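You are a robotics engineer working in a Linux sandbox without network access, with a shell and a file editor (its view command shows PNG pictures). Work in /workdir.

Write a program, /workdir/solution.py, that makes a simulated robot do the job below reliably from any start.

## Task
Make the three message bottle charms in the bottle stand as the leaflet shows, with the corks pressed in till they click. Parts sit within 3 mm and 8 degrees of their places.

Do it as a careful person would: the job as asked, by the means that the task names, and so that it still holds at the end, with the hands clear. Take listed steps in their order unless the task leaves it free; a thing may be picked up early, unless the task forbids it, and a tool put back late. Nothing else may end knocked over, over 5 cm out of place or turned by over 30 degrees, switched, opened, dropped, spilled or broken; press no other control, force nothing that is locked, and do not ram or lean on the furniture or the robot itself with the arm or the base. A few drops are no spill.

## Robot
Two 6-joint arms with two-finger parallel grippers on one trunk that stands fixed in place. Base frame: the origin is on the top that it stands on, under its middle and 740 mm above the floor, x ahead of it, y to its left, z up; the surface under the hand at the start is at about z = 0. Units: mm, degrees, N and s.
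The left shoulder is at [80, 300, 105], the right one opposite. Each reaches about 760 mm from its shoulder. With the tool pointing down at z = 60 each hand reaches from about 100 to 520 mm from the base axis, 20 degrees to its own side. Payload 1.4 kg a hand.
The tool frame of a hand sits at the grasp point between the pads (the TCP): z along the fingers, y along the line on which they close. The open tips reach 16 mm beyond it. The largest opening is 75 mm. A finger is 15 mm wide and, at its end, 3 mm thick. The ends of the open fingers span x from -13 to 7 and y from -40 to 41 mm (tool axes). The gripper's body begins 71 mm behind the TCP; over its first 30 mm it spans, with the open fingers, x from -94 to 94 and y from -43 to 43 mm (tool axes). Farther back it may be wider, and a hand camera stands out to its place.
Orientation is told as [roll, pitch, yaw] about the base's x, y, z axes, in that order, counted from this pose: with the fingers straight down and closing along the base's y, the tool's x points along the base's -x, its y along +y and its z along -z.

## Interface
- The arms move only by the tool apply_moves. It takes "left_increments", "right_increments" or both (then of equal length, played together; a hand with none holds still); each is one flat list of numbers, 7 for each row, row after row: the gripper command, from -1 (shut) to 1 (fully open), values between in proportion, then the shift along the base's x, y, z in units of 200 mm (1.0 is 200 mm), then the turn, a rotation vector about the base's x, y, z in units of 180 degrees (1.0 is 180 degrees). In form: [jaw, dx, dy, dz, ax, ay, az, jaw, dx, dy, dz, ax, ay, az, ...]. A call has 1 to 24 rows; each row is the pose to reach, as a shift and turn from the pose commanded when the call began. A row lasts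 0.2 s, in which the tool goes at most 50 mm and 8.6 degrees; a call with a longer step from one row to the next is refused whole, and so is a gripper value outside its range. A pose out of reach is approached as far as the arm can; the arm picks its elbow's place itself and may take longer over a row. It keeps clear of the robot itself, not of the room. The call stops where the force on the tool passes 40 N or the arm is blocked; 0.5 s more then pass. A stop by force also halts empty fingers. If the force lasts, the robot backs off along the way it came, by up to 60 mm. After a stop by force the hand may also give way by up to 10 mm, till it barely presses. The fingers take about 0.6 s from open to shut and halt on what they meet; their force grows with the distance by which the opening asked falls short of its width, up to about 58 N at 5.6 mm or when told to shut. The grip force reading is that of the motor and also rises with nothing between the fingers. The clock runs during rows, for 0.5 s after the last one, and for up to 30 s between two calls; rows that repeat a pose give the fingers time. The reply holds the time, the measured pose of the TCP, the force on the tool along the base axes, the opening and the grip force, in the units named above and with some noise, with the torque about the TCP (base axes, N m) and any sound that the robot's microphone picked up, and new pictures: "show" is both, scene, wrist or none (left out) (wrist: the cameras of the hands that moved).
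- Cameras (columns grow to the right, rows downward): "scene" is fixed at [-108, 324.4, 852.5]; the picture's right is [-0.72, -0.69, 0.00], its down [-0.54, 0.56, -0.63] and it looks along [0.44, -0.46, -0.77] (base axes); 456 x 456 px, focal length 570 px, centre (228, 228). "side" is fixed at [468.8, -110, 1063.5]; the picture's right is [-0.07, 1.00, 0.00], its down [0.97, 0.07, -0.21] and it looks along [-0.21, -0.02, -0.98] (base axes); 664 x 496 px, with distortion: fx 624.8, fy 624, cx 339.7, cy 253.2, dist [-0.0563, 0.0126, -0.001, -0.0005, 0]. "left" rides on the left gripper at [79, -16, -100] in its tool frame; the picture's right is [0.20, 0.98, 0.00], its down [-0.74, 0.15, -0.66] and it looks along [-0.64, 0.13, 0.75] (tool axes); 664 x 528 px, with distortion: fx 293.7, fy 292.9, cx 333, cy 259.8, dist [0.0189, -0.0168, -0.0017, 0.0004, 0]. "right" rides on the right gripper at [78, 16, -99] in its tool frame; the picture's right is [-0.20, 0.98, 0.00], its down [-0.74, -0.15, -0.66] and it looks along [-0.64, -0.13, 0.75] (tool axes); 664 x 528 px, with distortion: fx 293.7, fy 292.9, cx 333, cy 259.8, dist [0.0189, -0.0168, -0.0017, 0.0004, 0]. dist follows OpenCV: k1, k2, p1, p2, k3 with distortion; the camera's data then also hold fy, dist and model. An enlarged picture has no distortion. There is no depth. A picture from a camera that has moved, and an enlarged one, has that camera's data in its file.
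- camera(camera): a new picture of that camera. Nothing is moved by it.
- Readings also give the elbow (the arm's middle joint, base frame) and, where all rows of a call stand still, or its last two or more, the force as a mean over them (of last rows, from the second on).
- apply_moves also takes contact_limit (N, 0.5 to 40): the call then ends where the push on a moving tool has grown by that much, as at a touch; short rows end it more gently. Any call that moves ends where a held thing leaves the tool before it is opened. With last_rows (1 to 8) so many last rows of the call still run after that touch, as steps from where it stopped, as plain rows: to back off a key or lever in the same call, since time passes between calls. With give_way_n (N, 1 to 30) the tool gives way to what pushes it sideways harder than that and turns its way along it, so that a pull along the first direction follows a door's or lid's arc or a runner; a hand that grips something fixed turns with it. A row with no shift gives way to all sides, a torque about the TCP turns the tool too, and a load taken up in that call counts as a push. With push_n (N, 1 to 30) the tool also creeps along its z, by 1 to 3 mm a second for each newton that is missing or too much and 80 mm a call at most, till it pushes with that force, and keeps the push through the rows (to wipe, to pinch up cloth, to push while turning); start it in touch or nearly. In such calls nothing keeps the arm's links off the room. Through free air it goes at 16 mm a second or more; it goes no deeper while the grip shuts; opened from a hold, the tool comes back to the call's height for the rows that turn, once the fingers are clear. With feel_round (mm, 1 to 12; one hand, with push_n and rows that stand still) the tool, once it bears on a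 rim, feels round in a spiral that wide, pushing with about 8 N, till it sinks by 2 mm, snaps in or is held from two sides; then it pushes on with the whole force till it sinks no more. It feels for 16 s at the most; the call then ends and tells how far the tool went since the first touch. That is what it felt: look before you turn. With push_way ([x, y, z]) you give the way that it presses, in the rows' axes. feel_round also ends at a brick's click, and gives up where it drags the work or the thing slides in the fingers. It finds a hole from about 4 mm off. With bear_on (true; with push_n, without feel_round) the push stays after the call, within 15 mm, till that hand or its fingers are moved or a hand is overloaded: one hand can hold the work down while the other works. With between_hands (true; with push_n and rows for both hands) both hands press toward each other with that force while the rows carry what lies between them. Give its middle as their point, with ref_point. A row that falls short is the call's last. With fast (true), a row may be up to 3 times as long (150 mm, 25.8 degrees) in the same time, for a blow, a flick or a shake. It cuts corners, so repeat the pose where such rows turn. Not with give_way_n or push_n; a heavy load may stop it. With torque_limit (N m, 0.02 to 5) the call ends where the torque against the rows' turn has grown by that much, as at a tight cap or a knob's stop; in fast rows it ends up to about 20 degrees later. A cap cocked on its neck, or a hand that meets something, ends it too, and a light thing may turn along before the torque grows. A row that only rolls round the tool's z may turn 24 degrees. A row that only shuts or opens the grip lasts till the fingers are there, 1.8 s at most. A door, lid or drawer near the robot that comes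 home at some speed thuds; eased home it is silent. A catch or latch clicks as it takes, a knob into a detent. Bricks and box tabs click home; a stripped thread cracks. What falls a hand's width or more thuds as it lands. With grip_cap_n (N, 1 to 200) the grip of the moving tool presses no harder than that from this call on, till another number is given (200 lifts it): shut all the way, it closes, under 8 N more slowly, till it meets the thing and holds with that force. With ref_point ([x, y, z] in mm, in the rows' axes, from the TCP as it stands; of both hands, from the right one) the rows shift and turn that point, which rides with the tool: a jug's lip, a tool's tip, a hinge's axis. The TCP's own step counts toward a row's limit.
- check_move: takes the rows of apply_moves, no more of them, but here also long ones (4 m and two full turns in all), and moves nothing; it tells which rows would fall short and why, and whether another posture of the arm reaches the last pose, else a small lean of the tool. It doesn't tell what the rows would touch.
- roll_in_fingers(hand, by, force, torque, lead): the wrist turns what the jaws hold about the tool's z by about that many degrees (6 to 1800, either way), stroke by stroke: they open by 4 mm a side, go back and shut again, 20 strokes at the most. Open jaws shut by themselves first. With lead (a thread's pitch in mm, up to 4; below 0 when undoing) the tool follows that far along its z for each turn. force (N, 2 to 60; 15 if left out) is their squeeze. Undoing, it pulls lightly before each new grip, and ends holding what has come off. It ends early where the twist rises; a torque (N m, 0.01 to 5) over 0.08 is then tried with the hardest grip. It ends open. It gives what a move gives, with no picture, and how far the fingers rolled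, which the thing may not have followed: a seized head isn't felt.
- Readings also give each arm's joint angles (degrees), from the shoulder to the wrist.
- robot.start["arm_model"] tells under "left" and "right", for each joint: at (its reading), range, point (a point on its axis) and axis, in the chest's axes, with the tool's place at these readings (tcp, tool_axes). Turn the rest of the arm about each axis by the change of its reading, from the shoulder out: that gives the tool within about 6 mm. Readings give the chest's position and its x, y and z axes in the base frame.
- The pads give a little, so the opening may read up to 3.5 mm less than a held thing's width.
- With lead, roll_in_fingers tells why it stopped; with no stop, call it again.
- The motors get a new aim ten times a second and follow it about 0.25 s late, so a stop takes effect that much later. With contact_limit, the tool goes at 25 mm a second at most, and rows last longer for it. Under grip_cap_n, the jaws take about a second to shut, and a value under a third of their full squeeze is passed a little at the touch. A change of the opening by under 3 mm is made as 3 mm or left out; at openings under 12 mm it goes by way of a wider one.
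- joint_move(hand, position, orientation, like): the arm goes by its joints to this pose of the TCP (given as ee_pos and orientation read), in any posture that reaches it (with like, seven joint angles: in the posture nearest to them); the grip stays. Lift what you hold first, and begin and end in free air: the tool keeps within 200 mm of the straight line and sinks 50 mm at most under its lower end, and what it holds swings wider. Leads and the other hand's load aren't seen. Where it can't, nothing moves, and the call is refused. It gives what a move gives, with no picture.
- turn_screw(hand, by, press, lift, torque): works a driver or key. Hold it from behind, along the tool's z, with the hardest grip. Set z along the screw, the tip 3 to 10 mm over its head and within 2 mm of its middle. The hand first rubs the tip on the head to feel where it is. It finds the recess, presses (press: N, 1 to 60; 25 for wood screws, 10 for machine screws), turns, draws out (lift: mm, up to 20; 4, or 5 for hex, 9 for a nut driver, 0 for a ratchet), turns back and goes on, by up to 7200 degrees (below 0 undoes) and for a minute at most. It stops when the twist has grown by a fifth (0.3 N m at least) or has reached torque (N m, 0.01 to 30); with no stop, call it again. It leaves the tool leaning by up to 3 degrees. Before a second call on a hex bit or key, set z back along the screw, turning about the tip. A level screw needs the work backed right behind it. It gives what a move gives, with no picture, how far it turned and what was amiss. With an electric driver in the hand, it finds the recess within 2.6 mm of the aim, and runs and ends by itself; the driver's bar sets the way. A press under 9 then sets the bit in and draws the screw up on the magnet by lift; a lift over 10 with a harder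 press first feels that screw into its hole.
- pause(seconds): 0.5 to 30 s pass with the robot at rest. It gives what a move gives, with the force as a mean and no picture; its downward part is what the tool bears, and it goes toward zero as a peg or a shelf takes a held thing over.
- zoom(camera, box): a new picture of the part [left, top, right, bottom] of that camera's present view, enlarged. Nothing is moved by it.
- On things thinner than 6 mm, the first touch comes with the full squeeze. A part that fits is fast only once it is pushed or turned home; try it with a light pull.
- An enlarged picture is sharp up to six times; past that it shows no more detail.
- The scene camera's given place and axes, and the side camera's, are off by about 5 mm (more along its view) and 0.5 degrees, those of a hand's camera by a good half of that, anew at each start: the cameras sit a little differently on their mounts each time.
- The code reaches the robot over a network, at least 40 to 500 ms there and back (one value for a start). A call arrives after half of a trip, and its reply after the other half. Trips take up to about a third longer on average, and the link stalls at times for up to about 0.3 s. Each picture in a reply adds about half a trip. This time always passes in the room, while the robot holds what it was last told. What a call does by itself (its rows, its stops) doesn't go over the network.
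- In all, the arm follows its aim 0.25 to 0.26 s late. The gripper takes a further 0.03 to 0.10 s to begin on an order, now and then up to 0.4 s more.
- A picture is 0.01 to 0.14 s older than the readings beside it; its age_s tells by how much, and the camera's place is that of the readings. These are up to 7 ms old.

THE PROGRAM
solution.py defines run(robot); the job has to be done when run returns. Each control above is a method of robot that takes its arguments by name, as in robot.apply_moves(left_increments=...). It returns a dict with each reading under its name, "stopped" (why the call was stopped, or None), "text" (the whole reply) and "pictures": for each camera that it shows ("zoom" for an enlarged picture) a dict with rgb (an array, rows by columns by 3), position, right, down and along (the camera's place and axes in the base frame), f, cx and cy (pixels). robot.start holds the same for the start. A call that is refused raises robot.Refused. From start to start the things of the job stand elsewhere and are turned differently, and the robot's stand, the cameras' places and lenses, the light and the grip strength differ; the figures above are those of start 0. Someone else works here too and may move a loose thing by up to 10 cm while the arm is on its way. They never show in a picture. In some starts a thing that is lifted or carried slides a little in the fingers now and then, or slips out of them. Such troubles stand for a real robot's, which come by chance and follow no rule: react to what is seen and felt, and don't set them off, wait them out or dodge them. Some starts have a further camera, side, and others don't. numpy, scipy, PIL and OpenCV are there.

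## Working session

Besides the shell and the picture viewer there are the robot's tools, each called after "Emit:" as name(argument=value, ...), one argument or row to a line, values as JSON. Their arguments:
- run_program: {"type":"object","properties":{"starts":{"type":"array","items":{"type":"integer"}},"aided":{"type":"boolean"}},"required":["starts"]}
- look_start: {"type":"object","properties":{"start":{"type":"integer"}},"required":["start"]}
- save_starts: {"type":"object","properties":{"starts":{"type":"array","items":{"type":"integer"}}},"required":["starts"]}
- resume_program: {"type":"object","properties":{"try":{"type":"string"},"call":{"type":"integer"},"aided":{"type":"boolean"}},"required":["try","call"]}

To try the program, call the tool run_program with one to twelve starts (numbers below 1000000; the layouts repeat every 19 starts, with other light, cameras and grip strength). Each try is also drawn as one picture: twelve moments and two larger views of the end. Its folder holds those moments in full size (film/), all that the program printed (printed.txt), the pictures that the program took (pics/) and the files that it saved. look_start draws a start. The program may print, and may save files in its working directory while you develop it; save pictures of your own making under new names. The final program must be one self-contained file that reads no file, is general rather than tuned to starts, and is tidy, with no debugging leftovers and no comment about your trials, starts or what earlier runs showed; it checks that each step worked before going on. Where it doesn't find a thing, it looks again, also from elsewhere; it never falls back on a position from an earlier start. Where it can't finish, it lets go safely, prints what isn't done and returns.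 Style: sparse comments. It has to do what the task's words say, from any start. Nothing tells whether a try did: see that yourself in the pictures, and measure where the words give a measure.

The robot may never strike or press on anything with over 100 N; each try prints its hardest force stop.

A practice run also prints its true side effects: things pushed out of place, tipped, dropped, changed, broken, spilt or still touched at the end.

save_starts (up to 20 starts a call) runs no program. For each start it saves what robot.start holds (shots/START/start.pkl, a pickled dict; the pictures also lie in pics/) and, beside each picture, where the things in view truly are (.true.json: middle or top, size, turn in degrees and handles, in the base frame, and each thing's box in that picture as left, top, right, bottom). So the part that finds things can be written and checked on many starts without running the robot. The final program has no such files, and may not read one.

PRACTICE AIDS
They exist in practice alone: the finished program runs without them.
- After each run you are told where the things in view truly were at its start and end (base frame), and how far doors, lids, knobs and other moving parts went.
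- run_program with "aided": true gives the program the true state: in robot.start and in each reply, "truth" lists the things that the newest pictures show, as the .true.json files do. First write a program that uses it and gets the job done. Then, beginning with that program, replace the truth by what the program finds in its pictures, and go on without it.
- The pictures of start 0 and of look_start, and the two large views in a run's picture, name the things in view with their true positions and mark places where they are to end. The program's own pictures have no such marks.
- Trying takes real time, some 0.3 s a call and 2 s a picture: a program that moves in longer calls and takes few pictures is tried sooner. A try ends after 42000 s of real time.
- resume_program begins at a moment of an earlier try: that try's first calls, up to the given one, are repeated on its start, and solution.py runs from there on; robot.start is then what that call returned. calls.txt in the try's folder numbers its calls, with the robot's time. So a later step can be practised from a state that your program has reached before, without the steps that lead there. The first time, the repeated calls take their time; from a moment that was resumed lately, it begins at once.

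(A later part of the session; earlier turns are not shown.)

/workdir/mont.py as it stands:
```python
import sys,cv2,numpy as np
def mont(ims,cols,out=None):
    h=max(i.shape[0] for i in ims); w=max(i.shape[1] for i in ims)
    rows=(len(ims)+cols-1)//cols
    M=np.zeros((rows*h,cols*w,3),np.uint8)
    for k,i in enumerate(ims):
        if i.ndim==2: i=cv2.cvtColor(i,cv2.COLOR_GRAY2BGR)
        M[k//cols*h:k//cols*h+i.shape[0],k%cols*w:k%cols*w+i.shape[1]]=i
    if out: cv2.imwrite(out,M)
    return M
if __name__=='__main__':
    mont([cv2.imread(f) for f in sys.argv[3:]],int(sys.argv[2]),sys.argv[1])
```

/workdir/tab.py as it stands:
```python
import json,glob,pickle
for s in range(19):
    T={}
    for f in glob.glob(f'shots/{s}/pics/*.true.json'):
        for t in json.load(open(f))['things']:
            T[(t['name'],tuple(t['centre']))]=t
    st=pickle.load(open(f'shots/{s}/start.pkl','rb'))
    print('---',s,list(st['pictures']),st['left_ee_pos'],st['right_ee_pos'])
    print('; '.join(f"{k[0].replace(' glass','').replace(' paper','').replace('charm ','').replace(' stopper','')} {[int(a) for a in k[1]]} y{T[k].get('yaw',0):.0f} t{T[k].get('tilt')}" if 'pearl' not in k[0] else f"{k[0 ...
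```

Emit:
run_program(
  starts=[0],
)

```text
start 0: the program ran to its end; ended at 3 s after 9 calls; force stops 0; side effects: none; picture: runs/003_start0/film.png
truly, at the start (base frame, mm): charm bottle middle [416.0, 93.0, 37.0], turned -47.0 degrees; pink glass pearl middle [470.0, -383.0, 15.0], turned 142.0 degrees; blue paper scroll middle [360.0, -462.0, 23.0], turned -90.0 degrees; charm bottle middle [331.0, 181.0, 37.0], turned -79.0 degrees; yellow glass pearl middle [403.0, -343.0, 15.0], turned 149.0 degrees; green paper scroll middle [477.0, -412.0, 23.0], turned -156.0 degrees; charm bottle middle [331.0, 110.0, 37.0], turned 0.0 degrees; teal glass pearl middle [389.0, -444.0, 15.0], turned -115.0 degrees; red paper scroll middle [373.0, -517.0, 23.0], turned -116.0 degrees; cork stopper middle [321.0, -46.0, 18.0], turned 30.0 degrees; cork stopper middle [391.0, -34.0, 18.0], turned 21.0 degrees; cork stopper middle [410.0, 163.0, 18.0], turned 0.0 degrees; floral fabric middle [387.0, 330.0, 24.0], its own corners [[320.0, 420.0, 5.0], [261.0, 324.0, 0.0], [400.0, 241.0, 26.0], [510.0, 243.0, 1.0]], 23% lying open; black glass pearl middle [309.0, -438.0, 18.0], turned -90.0 degrees; scroll board middle [359.0, -462.0, 9.0], turned -90.0 degrees; purple paper scroll middle [419.0, -487.0, 23.0], turned -90.0 degrees
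truly, at the end (base frame, mm): charm bottle middle [416.0, 93.0, 37.0], turned -47.0 degrees; pink glass pearl middle [470.0, -383.0, 15.0], turned 142.0 degrees; blue paper scroll middle [360.0, -462.0, 23.0], turned -90.0 degrees; charm bottle middle [331.0, 181.0, 37.0], turned -79.0 degrees; yellow glass pearl middle [403.0, -343.0, 15.0], turned 149.0 degrees; green paper scroll middle [477.0, -412.0, 23.0], turned -156.0 degrees; charm bottle middle [331.0, 110.0, 37.0], turned 0.0 degrees; teal glass pearl middle [389.0, -444.0, 15.0], turned -115.0 degrees; red paper scroll middle [373.0, -517.0, 23.0], turned -116.0 degrees; cork stopper middle [321.0, -46.0, 18.0], turned 30.0 degrees; cork stopper middle [391.0, -34.0, 18.0], turned 21.0 degrees; cork stopper middle [410.0, 163.0, 18.0], turned 0.0 degrees; floral fabric middle [387.0, 330.0, 24.0], its own corners [[320.0, 420.0, 5.0], [261.0, 324.0, 0.0], [400.0, 241.0, 26.0], [510.0, 243.0, 1.0]], 23% lying open; black glass pearl middle [309.0, -438.0, 18.0], turned -90.0 degrees; scroll board middle [359.0, -462.0, 9.0], turned -90.0 degrees; purple paper scroll middle [419.0, -487.0, 23.0], turned -90.0 degrees
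1.90 times; it has an f, cx and cy of its own
{'position': array([-108. ,  324.4,  852.5]), 'right': array([-0.7204, -0.6936,  0.    ]), 'down': array([-0.5365,  0.5573, -0.6338]), 'along': array([ 0.4395, -0.4566, -0.7735]), 'f': 1082.3, 'cx': 376.2, 'cy': 433.2, 'age_s': 0.108, 'rgb': (456, 456, 3)}
{'position': array([-108. ,  324.4,  852.5]), 'right': array([-0.7204, -0.6936,  0.    ]), 'down': array([-0.5365,  0.5573, -0.6338]), 'along': array([ 0.4395, -0.4566, -0.7735]), 'f': 2361.4, 'cx': 406.3, 'cy': 903.7, 'age_s': 0.109, 'rgb': (456, 456, 3)}
{'position': array([ 199.1, -440.7,  217.7]), 'right': array([ 0.201 ,  0.9795, -0.0043]), 'down': array([ 0.7456, -0.1502,  0.6492]), 'along': array([ 0.6353, -0.1337, -0.7606]), 'f': 768.0, 'cx': 339.7, 'cy': 260.6, 'age_s': 0.099, 'rgb': (524, 664, 3)}
2.59 times; it has an f, cx and cy of its own
taken
['Refused', 'start']
```

```bash
cd /workdir; ls runs/003_start0 runs/003_start0/pics; cat runs/003_start0/calls.txt; python3 mont.py v/a.png 3 $(ls runs/003_start0/pics/00[1-8]*.png)
```

```text
runs/003_start0:
calls.txt
film
film.png
pics
printed.txt
solution.py

runs/003_start0/pics:
000_left.json
000_left.png
000_right.json
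000_right.png
000_scene.json
000_scene.png
000_side.json
000_side.png
001_zoom.json
001_zoom.png
002_zoom.json
002_zoom.png
003_zoom.json
003_zoom.png
004_zoom.json
004_zoom.png
005_zoom.json
005_zoom.png
006_zoom.json
006_zoom.png
007_zoom.json
007_zoom.png
008_zoom.json
008_zoom.png
009_left.json
009_left.png
1 0.2 s zoom
2 0.5 s zoom
3 0.8 s zoom
4 1.1 s zoom
5 1.5 s zoom
6 1.8 s zoom
7 2.1 s zoom
8 2.5 s zoom
9 2.8 s camera
```

View /workdir/v/a.png

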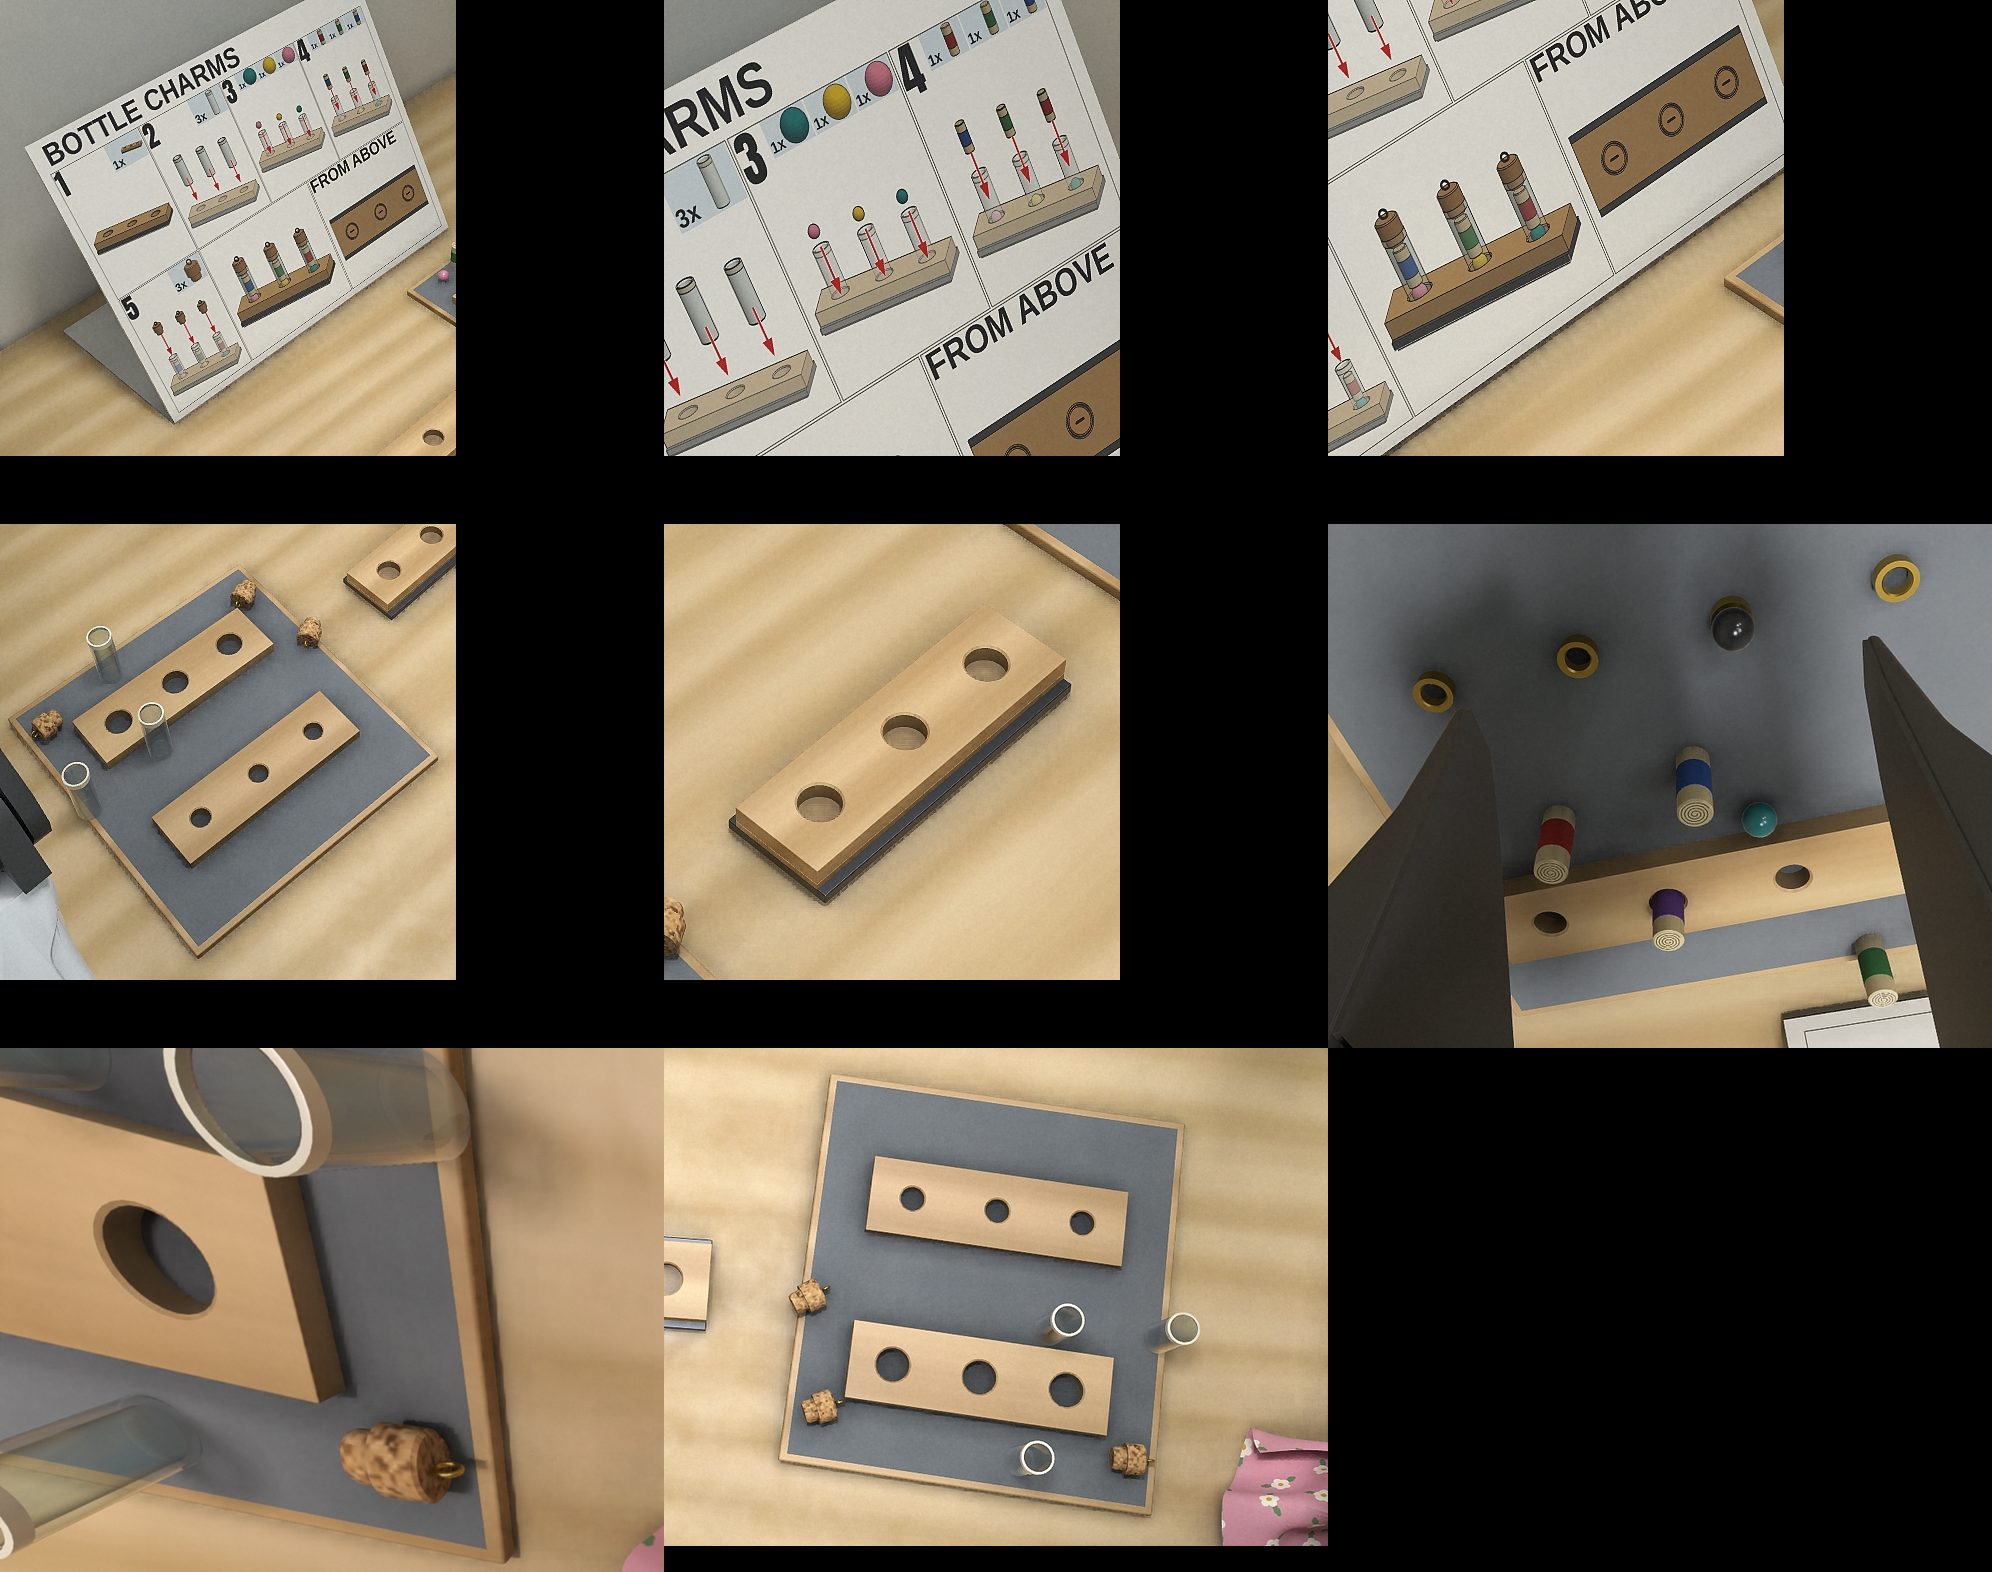

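```bash
cd /workdir
python3 - <<'E'
import json,glob,pickle
seen=set()
for s in range(19):
    for f in glob.glob(f'shots/{s}/pics/*.true.json'):
        for t in json.load(open(f))['things']:
            if t['name'] not in seen and 'pearl' not in t['name'] and 'paper' not in t['name']:
                seen.add(t['name']); print(s,t)
    st=pickle.load(open(f'shots/{s}/start.pkl','rb'))
    P=st['pictures']
    print(s,'scene',P['scene']['position'],P['scene']['f'],P['scene']['rgb'].shape,'side',P['side']['position'],P['side']['f'],'hand',P['right']['f'],P['right']['cx'],P['right']['rgb'].shape,st['chest position'],st['arm_model']['right']['point'][0])
E
```

```text
0 {'name': 'charm bottle', 'centre': [416.0, 93.0, 37.0], 'size': [20.0, 20.0, 58.0], 'yaw': -47.0, 'tilt': 0, 'foot_top_z': [8.0, 66.0], 'box': [454, 361, 473, 374]}
0 {'name': 'cork stopper', 'centre': [321.0, -46.0, 18.0], 'size': [20.0, 20.0, 27.0], 'yaw': 30.0, 'tilt': 90, 'foot_top_z': [8.0, 28.0], 'box': [371, 298, 388, 312]}
0 {'name': 'floral fabric', 'centre': [387.0, 330.0, 24.0], 'corners': [[256.0, 338.0, 0.0], [457.0, 220.0, 18.0], [530.0, 253.0, 31.0], [320.0, 420.0, 5.0]], 'top_z': 66.0, 'own_corners': [[320.0, 420.0, 5.0], [261.0, 324.0, 0.0], [400.0, 241.0, 26.0], [510.0, 243.0, 1.0]], 'lies_open': 0.23, 'box': [536, 283, 654, 446]}
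0 {'name': 'scroll board', 'centre': [359.0, -462.0, 9.0], 'size': [240.0, 260.0, 18.0], 'yaw': -90.0, 'tilt': 0, 'foot_top_z': [0.0, 18.0], 'box': [53, 234, 213, 393]}
0 scene [-108.   324.4  852.5] 569.6 (456, 456, 3) side [ 468.8 -110.  1063.5] 624.8 hand 293.7 333.0 (528, 664, 3) [-0.0, 0.1, 105.1] [60.0, -300.0, -40.9]
1 {'name': 'bottle stand', 'centre': [317.0, -197.0, 11.0], 'size': [168.0, 60.0, 22.0], 'yaw': -90.0, 'tilt': 0, 'foot_top_z': [0.0, 22.0], 'box': [379, 202, 477, 267]}
1 scene [ 585.  -564.1  850.3] 444.0 (456, 456, 3) side [ 18.9 102.4 992.9] 589.3 hand 293.7 333.0 (528, 664, 3) [-0.1, -0.0, 104.9] [60.0, -300.0, -40.9]
2 scene [-50.1 362.2 887.9] 563.6 (456, 456, 3) side [-8.1900e+01  1.0000e+00  1.4004e+03] 637.3 hand 293.7 333.0 (528, 664, 3) [0.1, -0.0, 105.1] [60.0, -300.0, -40.9]
3 {'name': 'bottle charm leaflet', 'centre': [578.0, -278.0, 133.0], 'size': [420.0, 193.0, 265.0], 'yaw': -91.0, 'tilt': 0, 'foot_top_z': [0.0, 265.0], 'box': [334, 38, 612, 270]}
3 scene [-166.4  413.3  801.5] 537.2 (456, 456, 3) side [ -48.5 -325.6 1056.7] 603.5 hand 293.7 333.0 (528, 664, 3) [-0.0, 0.0, 105.0] [60.0, -300.0, -40.9]
4 scene [507.8 436.5 904.8] 528.8 (456, 456, 3) side [  93.9 -237.2 1113.5] 570.7 hand 293.7 333.0 (528, 664, 3) [-0.0, 0.1, 104.9] [60.0, -300.0, -40.9]
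5 scene [-426.8  803.9  817.8] 626.4 (456, 456, 3) side [ -23.2   30.6 1122.9] 624.2 hand 293.7 333.0 (528, 664, 3) [-0.1, 0.1, 104.9] [60.0, -300.0, -40.9]
6 scene [ -78.4 -639.4  927.4] 503.8 (456, 456, 3) side [ 427.1 -280.3 1080.8] 489.7 hand 293.7 333.0 (528, 664, 3) [-0.1, -0.0, 105.0] [60.0, -300.0, -40.9]
7 scene [ 526.4 -414.3 1050.2] 410.0 (456, 456, 3) side [  69.2  134.4 1050.2] 545.7 hand 293.7 333.0 (528, 664, 3) [-0.1, 0.1, 105.0] [60.0, -300.0, -40.9]
8 scene [-82.7 335.9 898.7] 505.5 (456, 456, 3) side [  85.5 -389.9 1075.6] 583.3 hand 293.7 333.0 (528, 664, 3) [-0.0, 0.1, 105.1] [60.0, -300.0, -40.9]
9 scene [-332.7  442.2  740.1] 490.9 (456, 456, 3) side [ -85.7 -301.9 1134.4] 601.1 hand 293.7 333.0 (528, 664, 3) [0.1, -0.0, 105.0] [60.0, -300.0, -40.9]
10 scene [-312.7  466.1  664. ] 523.7 (456, 456, 3) side [ 439.3  -80.2 1158.1] 637.3 hand 293.7 333.0 (528, 664, 3) [0.2, 0.0, 104.9] [60.0, -300.0, -40.9]
11 scene [-323.9  826.8  828.8] 626.4 (456, 456, 3) side [  10.5  126.1 1083.4] 573.2 hand 293.7 333.0 (528, 664, 3) [0.1, 0.1, 105.1] [60.0, -300.0, -40.9]
12 scene [-151.2  337.8  826.1] 522.8 (456, 456, 3) side [-190.1   -6.  1344.4] 637.3 hand 293.7 333.0 (528, 664, 3) [0.0, 0.0, 105.1] [60.0, -300.0, -40.9]
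13 scene [409.7 411.4 898.3] 539.3 (456, 456, 3) side [-231.7 -261.8 1365.3] 637.3 hand 293.7 333.0 (528, 664, 3) [-0.1, -0.2, 105.0] [60.0, -300.0, -40.9]
14 scene [-38.2 420.6 898.6] 578.6 (456, 456, 3) side [ 447.2 -182.1 1125.3] 579.1 hand 293.7 333.0 (528, 664, 3) [0.1, -0.2, 105.0] [60.0, -300.0, -40.9]
15 scene [-198.9  384.7  758.3] 533.6 (456, 456, 3) side [ 180.1 -413.2 1069.8] 463.2 hand 293.7 333.0 (528, 664, 3) [0.0, 0.2, 105.0] [60.0, -300.0, -40.9]
16 {'name': 'bottle board', 'centre': [363.0, 47.0, 10.0], 'size': [240.0, 260.0, 20.0], 'yaw': -91.0, 'tilt': 0, 'foot_top_z': [0.0, 20.0], 'box': [216, 203, 361, 347]}
16 scene [610.3 337.4 936.8] 451.9 (456, 456, 3) side [ -50.   126.8 1394.6] 637.3 hand 293.7 333.0 (528, 664, 3) [-0.1, 0.2, 104.8] [60.0, -300.0, -40.9]
17 scene [-51.9 367.8 877.1] 601.7 (456, 456, 3) side [ -63.4 -292.5 1418.3] 637.3 hand 293.7 333.0 (528, 664, 3) [0.1, -0.1, 105.1] [60.0, -300.0, -40.9]
18 scene [-348.7  585.  1120. ] 626.4 (456, 456, 3) side [-241.7 -297.1 1425.9] 637.3 hand 293.7 333.0 (528, 664, 3) [0.1, -0.2, 104.9] [60.0, -300.0, -40.9]
```

```bash
cd /workdir; python3 - <<'E'
import pickle,numpy as np,cv2
from mont import mont
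ims=[]
for s in range(19):
    st=pickle.load(open(f'shots/{s}/start.pkl','rb'))
    im=st['pictures']['scene']['rgb'][:,:,::-1]
    ims.append(im)
ims=[cv2.imread(f'shots/{s}/pics/000_side.png') for s in (1,5,10,11,13,14,15,17,18)]
mont(ims,3,'v/a.png')
E
```

```text
(no output)
```

View /workdir/v/a.png

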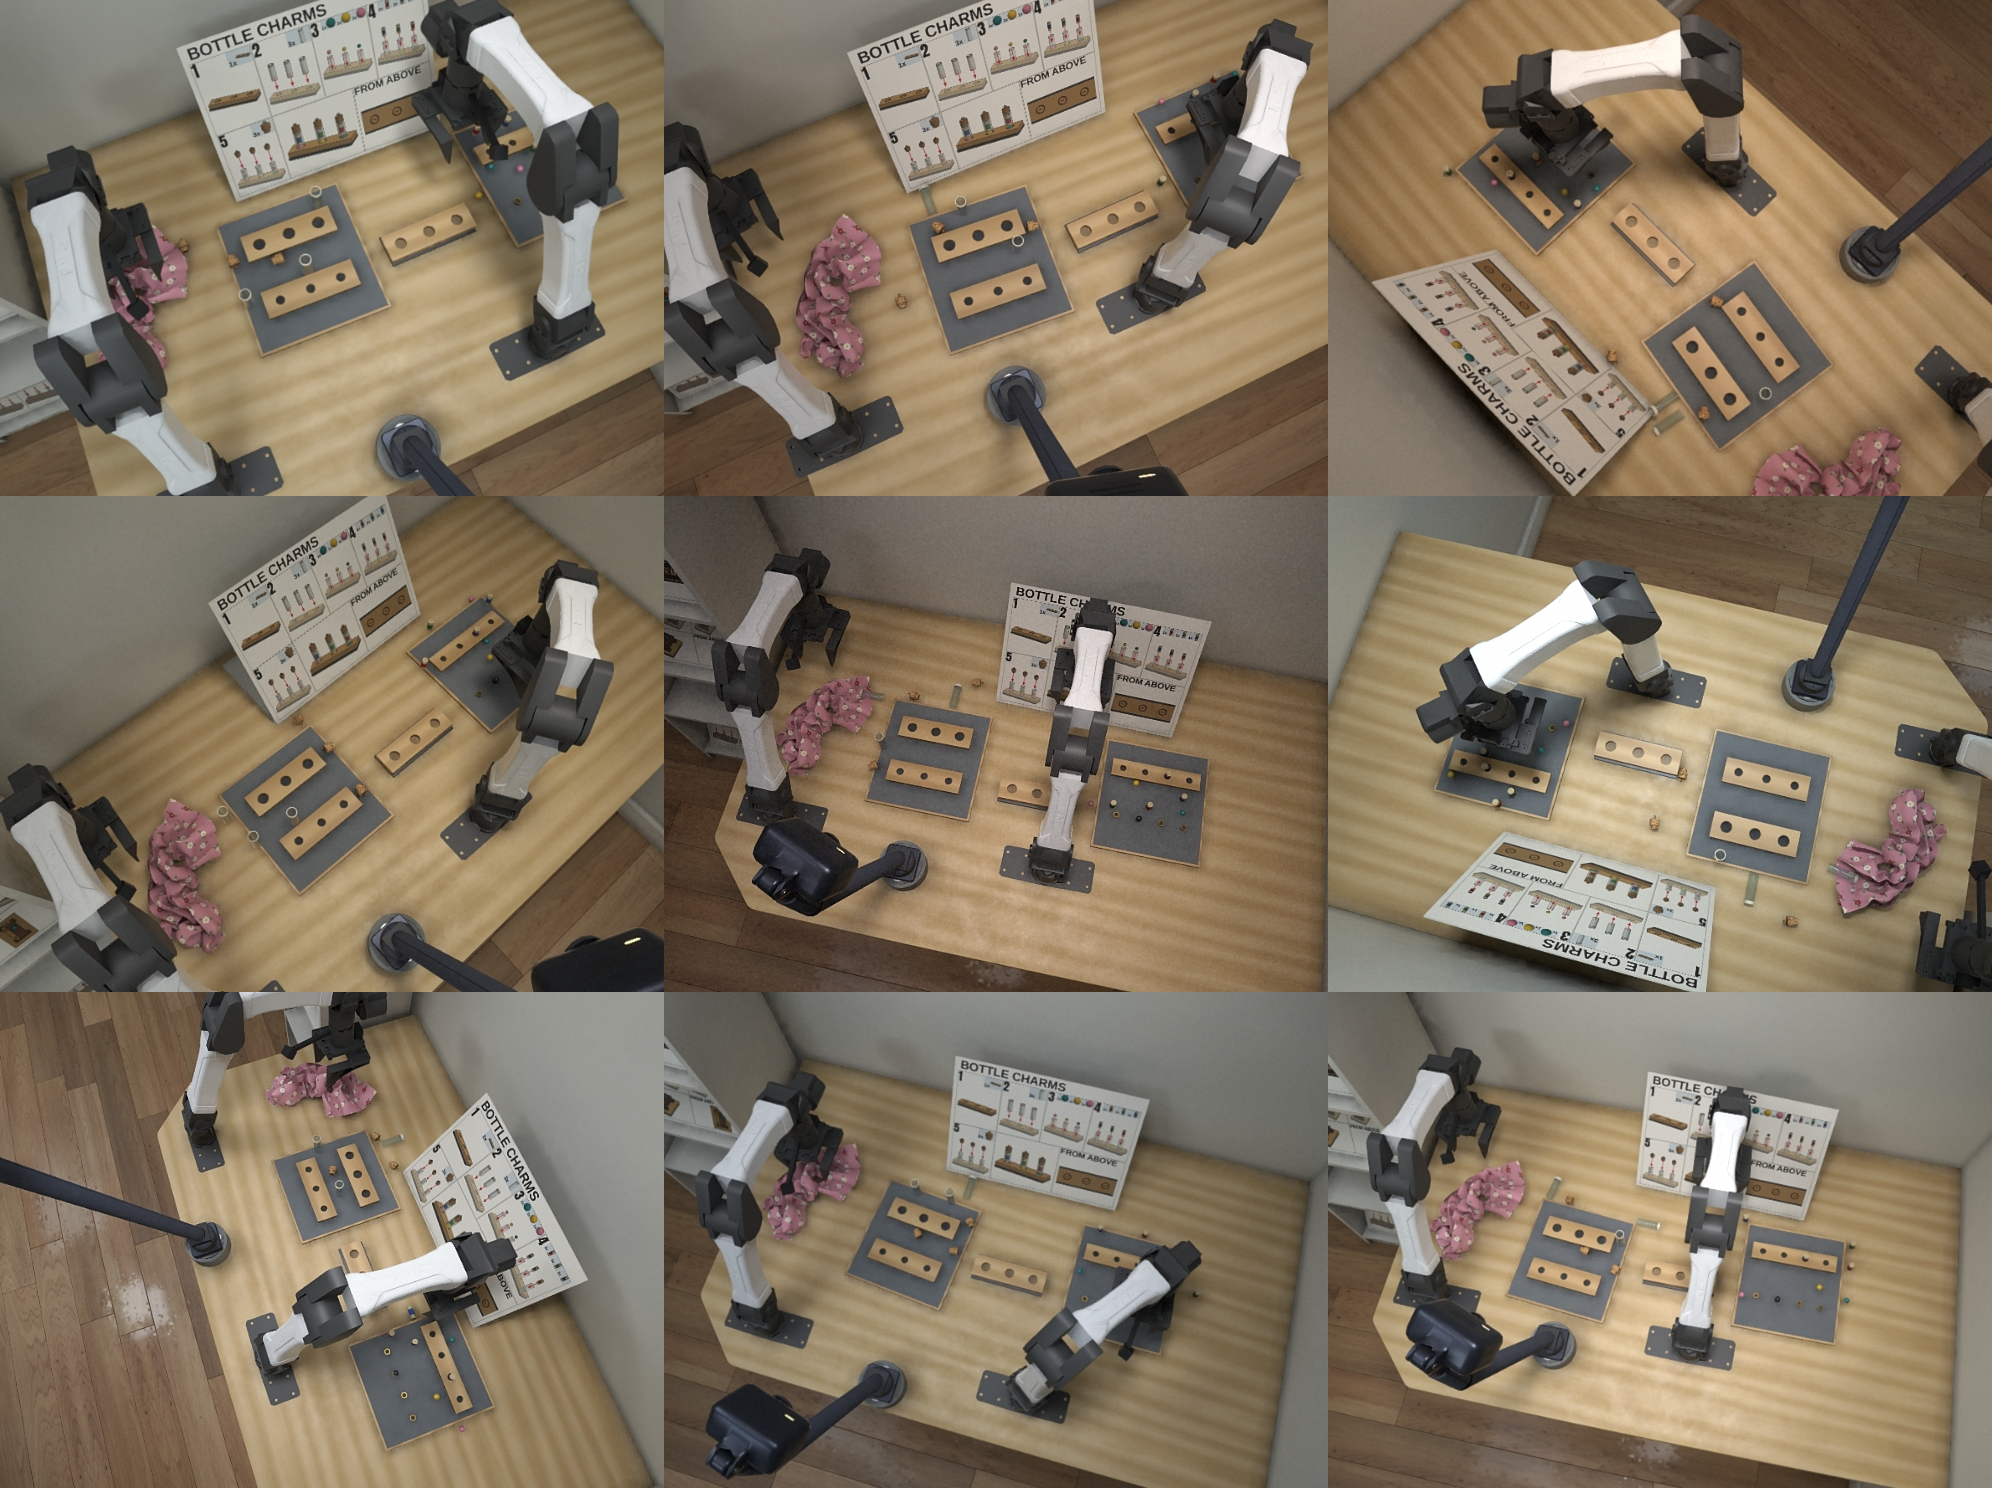

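```bash
cd /workdir; cat > solution.py <<'E'
import numpy as np, cv2, pickle, time, os
from scipy.spatial.transform import Rotation as Rot
R0=np.diag([-1.,1,-1])
def ori(rpy): return Rot.from_euler('xyz',rpy,degrees=True).as_matrix()@R0
def run(robot):
    print(os.getcwd(), os.listdir('.'))
    log=[]
    def rec(tag,r):
        log.append((tag,{k:v for k,v in r.items() if k!='pictures'})); return r
    rec('start',robot.start)
    r=robot.zoom(camera='scene',box=[150,220,330,370])
    r=robot.zoom(camera='scene',box=[300,0,456,150])
    r=robot.zoom(camera='side',box=[390,60,540,200])
    r=robot.zoom(camera='side',box=[60,190,220,340])
    r=rec('jm',robot.joint_move(hand='right',position=[330,-300,150],orientation=[0,0,0]))
    print(r['text'])
    def step(d,rot=(0,0,0),n=1,hold=0,tag='s'):
        rows=[]
        for i in range(1,n+1): rows+= [1]+[x*i/n/200 for x in d]+[x*i/n/180 for x in rot]
        rows+=rows[-7:]*hold
        r=rec((tag,d,rot),robot.apply_moves(right_increments=rows))
        return r
    t=time.time()
    cmd=np.array([330,-300,150.])
    for ax in range(3):
        for s in [1]*8+[-1]*16+[1]*8:
            d=[0,0,0]; d[ax]=s*1.0
            r=step(d); cmd+=d
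            print(cmd,r['right_ee_pos'],r['right_orientation'],r['right_ft_force'],r['right_joint angles'],r['clock'])
    print(r['text'],time.time()-t)
    print(robot.pause(seconds=5)['text'])
    print(robot.check_move(right_increments=[1,2,0,0,0,0,0])['text'])
    pickle.dump(log,open('log.pkl','wb'))
E
```

```text
(no output)
```

Emit:
run_program(
  starts=[1],
)

```text
start 1: the program ran to its end; ended at 81 s after 103 calls; force stops 0; side effects: none; picture: runs/004_start1/film.png
truly, at the start (base frame, mm): charm bottle middle [451.0, -36.0, 37.0], turned 164.0 degrees; pink glass pearl middle [363.0, -413.0, 15.0], turned -123.0 degrees; blue paper scroll middle [459.0, -435.0, 23.0], turned 66.0 degrees; charm bottle middle [326.0, 144.0, 37.0], turned 7.0 degrees; yellow glass pearl middle [349.0, -319.0, 7.0], turned 35.0 degrees; green paper scroll middle [388.0, -456.0, 23.0], turned -97.0 degrees; charm bottle middle [341.0, 29.0, 37.0], turned 99.0 degrees; teal glass pearl middle [389.0, -365.0, 15.0], turned -63.0 degrees; red paper scroll middle [467.0, -375.0, 23.0], turned 155.0 degrees; cork stopper middle [476.0, 215.0, 10.0], turned -91.0 degrees; cork stopper middle [404.0, 143.0, 18.0], turned -83.0 degrees; cork stopper middle [378.0, 66.0, 18.0], turned -178.0 degrees; floral fabric middle [387.0, 330.0, 23.0], its own corners [[320.0, 420.0, 5.0], [261.0, 324.0, 0.0], [400.0, 241.0, 26.0], [513.0, 247.0, 2.0]], 23% lying open; bottle stand middle [317.0, -197.0, 11.0], turned -90.0 degrees; black glass pearl middle [307.0, -427.0, 18.0], turned -90.0 degrees; scroll board middle [357.0, -452.0, 9.0], turned -90.0 degrees
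truly, at the end (base frame, mm): charm bottle middle [451.0, -36.0, 37.0], turned 164.0 degrees; pink glass pearl middle [363.0, -413.0, 15.0], turned -123.0 degrees; blue paper scroll middle [459.0, -435.0, 23.0], turned 66.0 degrees; charm bottle middle [326.0, 144.0, 37.0], turned 7.0 degrees; yellow glass pearl middle [349.0, -319.0, 7.0], turned 35.0 degrees; green paper scroll middle [388.0, -456.0, 23.0], turned -97.0 degrees; charm bottle middle [341.0, 29.0, 37.0], turned 99.0 degrees; teal glass pearl middle [389.0, -365.0, 15.0], turned -63.0 degrees; red paper scroll middle [467.0, -375.0, 23.0], turned 155.0 degrees; cork stopper middle [476.0, 215.0, 10.0], turned -91.0 degrees; cork stopper middle [404.0, 143.0, 18.0], turned -83.0 degrees; cork stopper middle [378.0, 66.0, 18.0], turned -178.0 degrees; floral fabric middle [387.0, 330.0, 23.0], its own corners [[320.0, 420.0, 5.0], [261.0, 324.0, 0.0], [400.0, 241.0, 26.0], [513.0, 247.0, 2.0]], 23% lying open; bottle stand middle [317.0, -197.0, 11.0], turned -90.0 degrees; black glass pearl middle [307.0, -427.0, 18.0], turned -90.0 degrees; scroll board middle [357.0, -452.0, 9.0], turned -90.0 degrees
2] [0.2, -0.2, -1.0] [0.0, 9.4, 0.0, 90.5, 80.4, 90.0, 0.2] 70.7
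[ 330. -300.  145.] [329.4, -299.7, 143.4] [0.0, 0.3, -0.1] [-3.6, 0.5, -3.0] [0.1, 9.4, 0.0, 90.3, 80.6, 90.0, 0.2] 71.5
[ 330. -300.  146.] [329.5, -300.1, 144.1] [0.0, 0.3, -0.2] [-4.5, 0.5, -2.5] [0.0, 9.4, 0.0, 90.1, 80.8, 90.0, 0.2] 72.3
[ 330. -300.  147.] [329.9, -300.9, 145.8] [0.0, 0.2, -0.3] [-6.1, 0.5, -3.4] [-0.2, 9.4, 0.0, 89.7, 81.1, 90.0, 0.1] 73.0
[ 330. -300.  148.] [329.7, -300.0, 146.8] [0.0, 0.2, -0.2] [-0.9, 0.5, -0.9] [-0.1, 9.4, 0.0, 89.5, 81.3, 90.0, 0.2] 73.8
[ 330. -300.  149.] [329.7, -300.1, 147.4] [0.0, 0.2, -0.2] [-0.5, 0.3, -0.4] [0.0, 9.4, 0.0, 89.3, 81.5, 90.0, 0.2] 74.6
[ 330. -300.  150.] [330.4, -299.7, 149.1] [0.0, 0.0, -0.2] [-1.4, -0.6, -0.9] [0.0, 9.4, 0.0, 88.9, 81.7, 90.0, 0.2] 75.3
clock: 75.3
left_ee_pos: [397.0, 297.4, 110.7]
left_orientation: [-0.2, 1.4, 0.1]
left_ft_force: [0.3, 1.3, 0.3]
left_wrist_torque: [-0.02, 0.03, -0.04]
left_gripper_width: 75.2
left_grasp_force: 0.0
left_joint angles: [0.3, 25.8, 0.0, 76.4, 79.2, 89.8, 0.4]
left_elbow: [195.0, 299.0, 343.0]
right_ee_pos: [330.4, -299.7, 149.1]
right_orientation: [0.0, 0.0, -0.2]
right_ft_force: [-1.4, -0.6, -0.9]
right_wrist_torque: [0.0, -0.01, 0.03]
right_gripper_width: 75.2
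right_grasp_force: 0.0
right_joint angles: [0.0, 9.4, 0.0, 88.9, 81.7, 90.0, 0.2]
right_elbow: [123.0, -300.0, 365.2]
right joints allow a turn about the tool's z of: [120.0, -120.0]
chest position: [-0.1, -0.0, 104.9]
chest axes: [[1.0, 0.0, 0.0], [0.0, 1.0, 0.0], [0.0, 0.0, 1.0]] 46.37584352493286
clock: 80.9
left_ee_pos: [397.0, 297.4, 110.7]
left_orientation: [-0.2, 1.4, 0.1]
left_ft_force: [0.1, 0.0, -0.4]
left_mean force: [-0.04, -0.07, 0.0]
left_wrist_torque: [-0.01, 0.0, 0.02]
left_gripper_width: 75.2
left_grasp_force: 0.0
left_joint angles: [0.3, 25.8, 0.0, 76.4, 79.2, 89.8, 0.4]
left_elbow: [195.0, 299.0, 343.0]
right_ee_pos: [330.5, -299.7, 149.2]
right_orientation: [0.0, -0.1, -0.2]
right_ft_force: [-0.1, -0.2, -0.5]
right_mean force: [-1.09, -0.12, -0.71]
right_wrist_torque: [0.03, -0.05, 0.02]
right_gripper_width: 75.2
right_grasp_force: 0.0
right_joint angles: [0.0, 9.4, 0.0, 88.9, 81.7, 90.0, 0.2]
right_elbow: [123.0, -300.0, 365.2]
chest position: [-0.1, -0.0, 104.9]
chest axes: [[1.0, 0.0, 0.0], [0.0, 1.0, 0.0], [0.0, 0.0, 1.0]]
right hand would fall short: row 1 (row 1: joint 4 at its end (1 is at the shoulder); short by 321.0 mm and 0.0 degrees; no clear posture reaches the last pose from here)
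```

```bash
cd /workdir; ls runs/004_start1; head -1 runs/004_start1/printed.txt; grep '^\[' runs/004_start1/printed.txt | cut -c1-100 | sed -n '1,96p' | awk '{print}' | sed 's/  */ /g' | cut -d']' -f1-3 | paste - - | head -48;  python3 mont.py v/a.png 2 $(ls runs/004_start1/pics/00[1-4]*.png)
```

```text
calls.txt
film
film.png
log.pkl
pics
printed.txt
solution.py
/workdir/runs/004_start1 ['.link', 'solution.py', 'printed.txt', 'pics']
[ 331. -300. 150.] [329.5, -299.3, 150.7] [0.0, 0.2, -0.1	[ 332. -300. 150.] [330.2, -299.6, 150.0] [0.0, 0.3, -0.1
[ 333. -300. 150.] [331.1, -299.4, 150.1] [0.0, 0.3, -0.1	[ 334. -300. 150.] [332.4, -299.4, 150.1] [0.0, 0.2, -0.1
[ 335. -300. 150.] [334.3, -299.6, 150.3] [0.0, 0.1, -0.1	[ 336. -300. 150.] [334.8, -299.4, 150.4] [0.0, 0.0, -0.1
[ 337. -300. 150.] [336.2, -299.9, 150.7] [0.0, 0.0, -0.1	[ 338. -300. 150.] [337.3, -298.8, 149.6] [0.0, 0.0, 0.0
[ 337. -300. 150.] [337.1, -299.0, 149.9] [0.0, 0.0, -0.1	[ 336. -300. 150.] [336.8, -299.2, 149.7] [0.0, 0.1, -0.1
[ 335. -300. 150.] [335.1, -299.9, 149.1] [0.0, 0.3, -0.1	[ 334. -300. 150.] [334.5, -299.4, 149.5] [0.0, 0.3, -0.1
[ 333. -300. 150.] [333.3, -300.1, 150.0] [0.0, 0.2, -0.2	[ 332. -300. 150.] [332.0, -299.1, 149.2] [0.0, 0.3, 0.0
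[ 331. -300. 150.] [331.8, -299.5, 149.8] [0.0, 0.2, -0.1	[ 330. -300. 150.] [330.4, -299.3, 148.8] [0.0, 0.3, -0.1
[ 329. -300. 150.] [330.0, -299.6, 149.2] [0.0, 0.3, -0.1	[ 328. -300. 150.] [328.2, -299.2, 149.5] [0.0, 0.2, -0.1
[ 327. -300. 150.] [327.7, -299.4, 149.1] [0.0, 0.3, -0.1	[ 326. -300. 150.] [327.1, -300.1, 149.4] [0.0, 0.2, -0.2
[ 325. -300. 150.] [325.3, -299.1, 148.9] [0.0, 0.3, 0.0	[ 324. -300. 150.] [325.1, -299.9, 149.4] [0.0, 0.2, -0.1
[ 323. -300. 150.] [323.3, -299.7, 148.8] [0.0, 0.3, -0.1	[ 322. -300. 150.] [323.0, -299.4, 149.1] [0.0, 0.2, -0.1
[ 323. -300. 150.] [323.0, -299.4, 149.1] [0.0, 0.2, -0.1	[ 324. -300. 150.] [323.6, -299.6, 149.4] [0.0, 0.1, -0.1
[ 325. -300. 150.] [323.9, -299.7, 149.1] [0.0, 0.1, -0.1	[ 326. -300. 150.] [325.7, -299.3, 150.3] [0.0, 0.0, -0.1
[ 327. -300. 150.] [326.8, -299.7, 150.3] [0.0, -0.1, -0.1	[ 328. -300. 150.] [326.8, -299.7, 150.4] [0.0, -0.1, -0.1
[ 329. -300. 150.] [328.5, -299.4, 150.5] [0.0, -0.1, -0.1	[ 330. -300. 150.] [329.6, -299.6, 150.2] [0.0, -0.1, -0.1
[ 330. -299. 150.] [329.6, -299.6, 150.2] [0.0, -0.1, -0.1	[ 330. -298. 150.] [329.5, -298.6, 150.1] [0.0, -0.1, -0.2
[ 330. -297. 150.] [329.7, -297.8, 150.5] [0.0, -0.1, -0.1	[ 330. -296. 150.] [329.4, -297.0, 150.4] [0.0, -0.1, -0.1
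[ 330. -295. 150.] [329.5, -295.7, 150.2] [0.0, -0.1, -0.1	[ 330. -294. 150.] [329.7, -294.9, 150.3] [0.0, -0.1, -0.1
[ 330. -293. 150.] [329.7, -293.7, 150.3] [0.0, -0.1, -0.1	[ 330. -292. 150.] [329.4, -293.1, 150.4] [0.0, -0.1, -0.1
[ 330. -293. 150.] [329.4, -293.2, 150.4] [0.0, -0.1, -0.1	[ 330. -294. 150.] [330.2, -293.9, 150.4] [0.0, -0.2, -0.2
[ 330. -295. 150.] [330.1, -294.1, 150.4] [0.0, -0.1, -0.1	[ 330. -296. 150.] [330.1, -294.4, 150.4] [0.0, -0.1, -0.1
[ 330. -297. 150.] [329.8, -296.0, 150.4] [0.0, -0.1, -0.2	[ 330. -298. 150.] [330.0, -297.3, 150.2] [0.0, -0.1, -0.2
[ 330. -299. 150.] [330.2, -298.3, 150.3] [0.0, -0.1, -0.2	[ 330. -300. 150.] [330.1, -299.3, 150.3] [0.0, -0.1, -0.2
[ 330. -301. 150.] [330.3, -300.1, 150.2] [0.0, -0.1, -0.2	[ 330. -302. 150.] [330.3, -301.0, 150.2] [0.0, -0.1, -0.2
[ 330. -303. 150.] [329.9, -302.4, 150.3] [0.0, -0.1, -0.2	[ 330. -304. 150.] [329.9, -302.9, 150.4] [0.0, -0.1, -0.2
[ 330. -305. 150.] [330.1, -303.7, 150.1] [0.0, -0.1, -0.1	[ 330. -306. 150.] [330.1, -304.2, 150.1] [0.0, -0.1, -0.1
[ 330. -307. 150.] [330.1, -305.9, 150.3] [0.0, -0.1, -0.2	[ 330. -308. 150.] [330.1, -307.5, 150.2] [0.0, -0.1, -0.2
[ 330. -307. 150.] [330.2, -307.1, 150.2] [0.0, -0.1, -0.1	[ 330. -306. 150.] [330.3, -306.3, 150.4] [0.0, -0.1, -0.1
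[ 330. -305. 150.] [330.0, -305.4, 150.3] [0.0, -0.1, -0.1	[ 330. -304. 150.] [330.1, -305.0, 150.2] [0.0, -0.1, -0.1
[ 330. -303. 150.] [330.2, -304.0, 150.2] [0.0, -0.1, -0.1	[ 330. -302. 150.] [330.3, -302.7, 150.2] [0.0, -0.1, 0.0
[ 330. -301. 150.] [330.3, -301.8, 150.2] [0.0, -0.1, 0.0	[ 330. -300. 150.] [330.0, -300.1, 150.2] [0.0, -0.1, -0.1
[ 330. -300. 151.] [330.0, -300.1, 150.2] [0.0, -0.1, -0.1	[ 330. -300. 152.] [329.2, -300.4, 151.5] [0.0, 0.1, -0.2
[ 330. -300. 153.] [329.3, -300.0, 152.7] [0.0, 0.1, -0.1	[ 330. -300. 154.] [329.0, -300.1, 152.8] [0.0, 0.1, -0.1
[ 330. -300. 155.] [329.7, -299.9, 154.2] [0.0, 0.0, -0.1	[ 330. -300. 156.] [329.3, -300.0, 155.2] [0.0, 0.1, -0.1
[ 330. -300. 157.] [329.5, -300.2, 156.5] [0.0, 0.0, -0.1	[ 330. -300. 158.] [329.8, -300.0, 157.6] [0.0, 0.0, -0.1
[ 330. -300. 157.] [330.3, -300.3, 157.4] [0.0, -0.2, -0.1	[ 330. -300. 156.] [330.3, -300.3, 157.4] [0.0, -0.1, -0.1
[ 330. -300. 155.] [330.1, -299.6, 155.8] [0.0, -0.1, -0.1	[ 330. -300. 154.] [329.8, -300.2, 154.9] [0.0, 0.0, -0.2
[ 330. -300. 153.] [329.8, -299.7, 153.4] [0.0, 0.0, -0.2	[ 330. -300. 152.] [329.8, -300.1, 152.4] [0.0, 0.1, -0.2
[ 330. -300. 151.] [330.2, -300.1, 151.7] [0.0, 0.0, -0.2	[ 330. -300. 150.] [330.3, -300.1, 150.4] [0.0, 0.1, -0.2
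[ 330. -300. 149.] [330.2, -300.0, 149.8] [0.0, 0.1, -0.2	[ 330. -300. 148.] [330.1, -300.3, 148.2] [0.0, 0.1, -0.2
[ 330. -300. 147.] [330.8, -299.9, 147.3] [0.0, 0.0, -0.2	[ 330. -300. 146.] [330.9, -299.9, 147.1] [0.0, 0.0, -0.2
[ 330. -300. 145.] [330.9, -300.2, 145.7] [0.0, 0.0, -0.2	[ 330. -300. 144.] [329.4, -300.6, 143.5] [0.0, 0.3, -0.3
[ 330. -300. 143.] [330.0, -299.7, 143.3] [0.0, 0.1, -0.1	[ 330. -300. 142.] [329.7, -299.8, 142.2] [0.0, 0.2, -0.2
[ 330. -300. 143.] [329.7, -299.8, 142.2] [0.0, 0.2, -0.2	[ 330. -300. 144.] [329.4, -299.9, 142.3] [0.0, 0.3, -0.2
[ 330. -300. 145.] [329.4, -299.7, 143.4] [0.0, 0.3, -0.1	[ 330. -300. 146.] [329.5, -300.1, 144.1] [0.0, 0.3, -0.2
[ 330. -300. 147.] [329.9, -300.9, 145.8] [0.0, 0.2, -0.3	[ 330. -300. 148.] [329.7, -300.0, 146.8] [0.0, 0.2, -0.2
[ 330. -300. 149.] [329.7, -300.1, 147.4] [0.0, 0.2, -0.2	[ 330. -300. 150.] [330.4, -299.7, 149.1] [0.0, 0.0, -0.2
```

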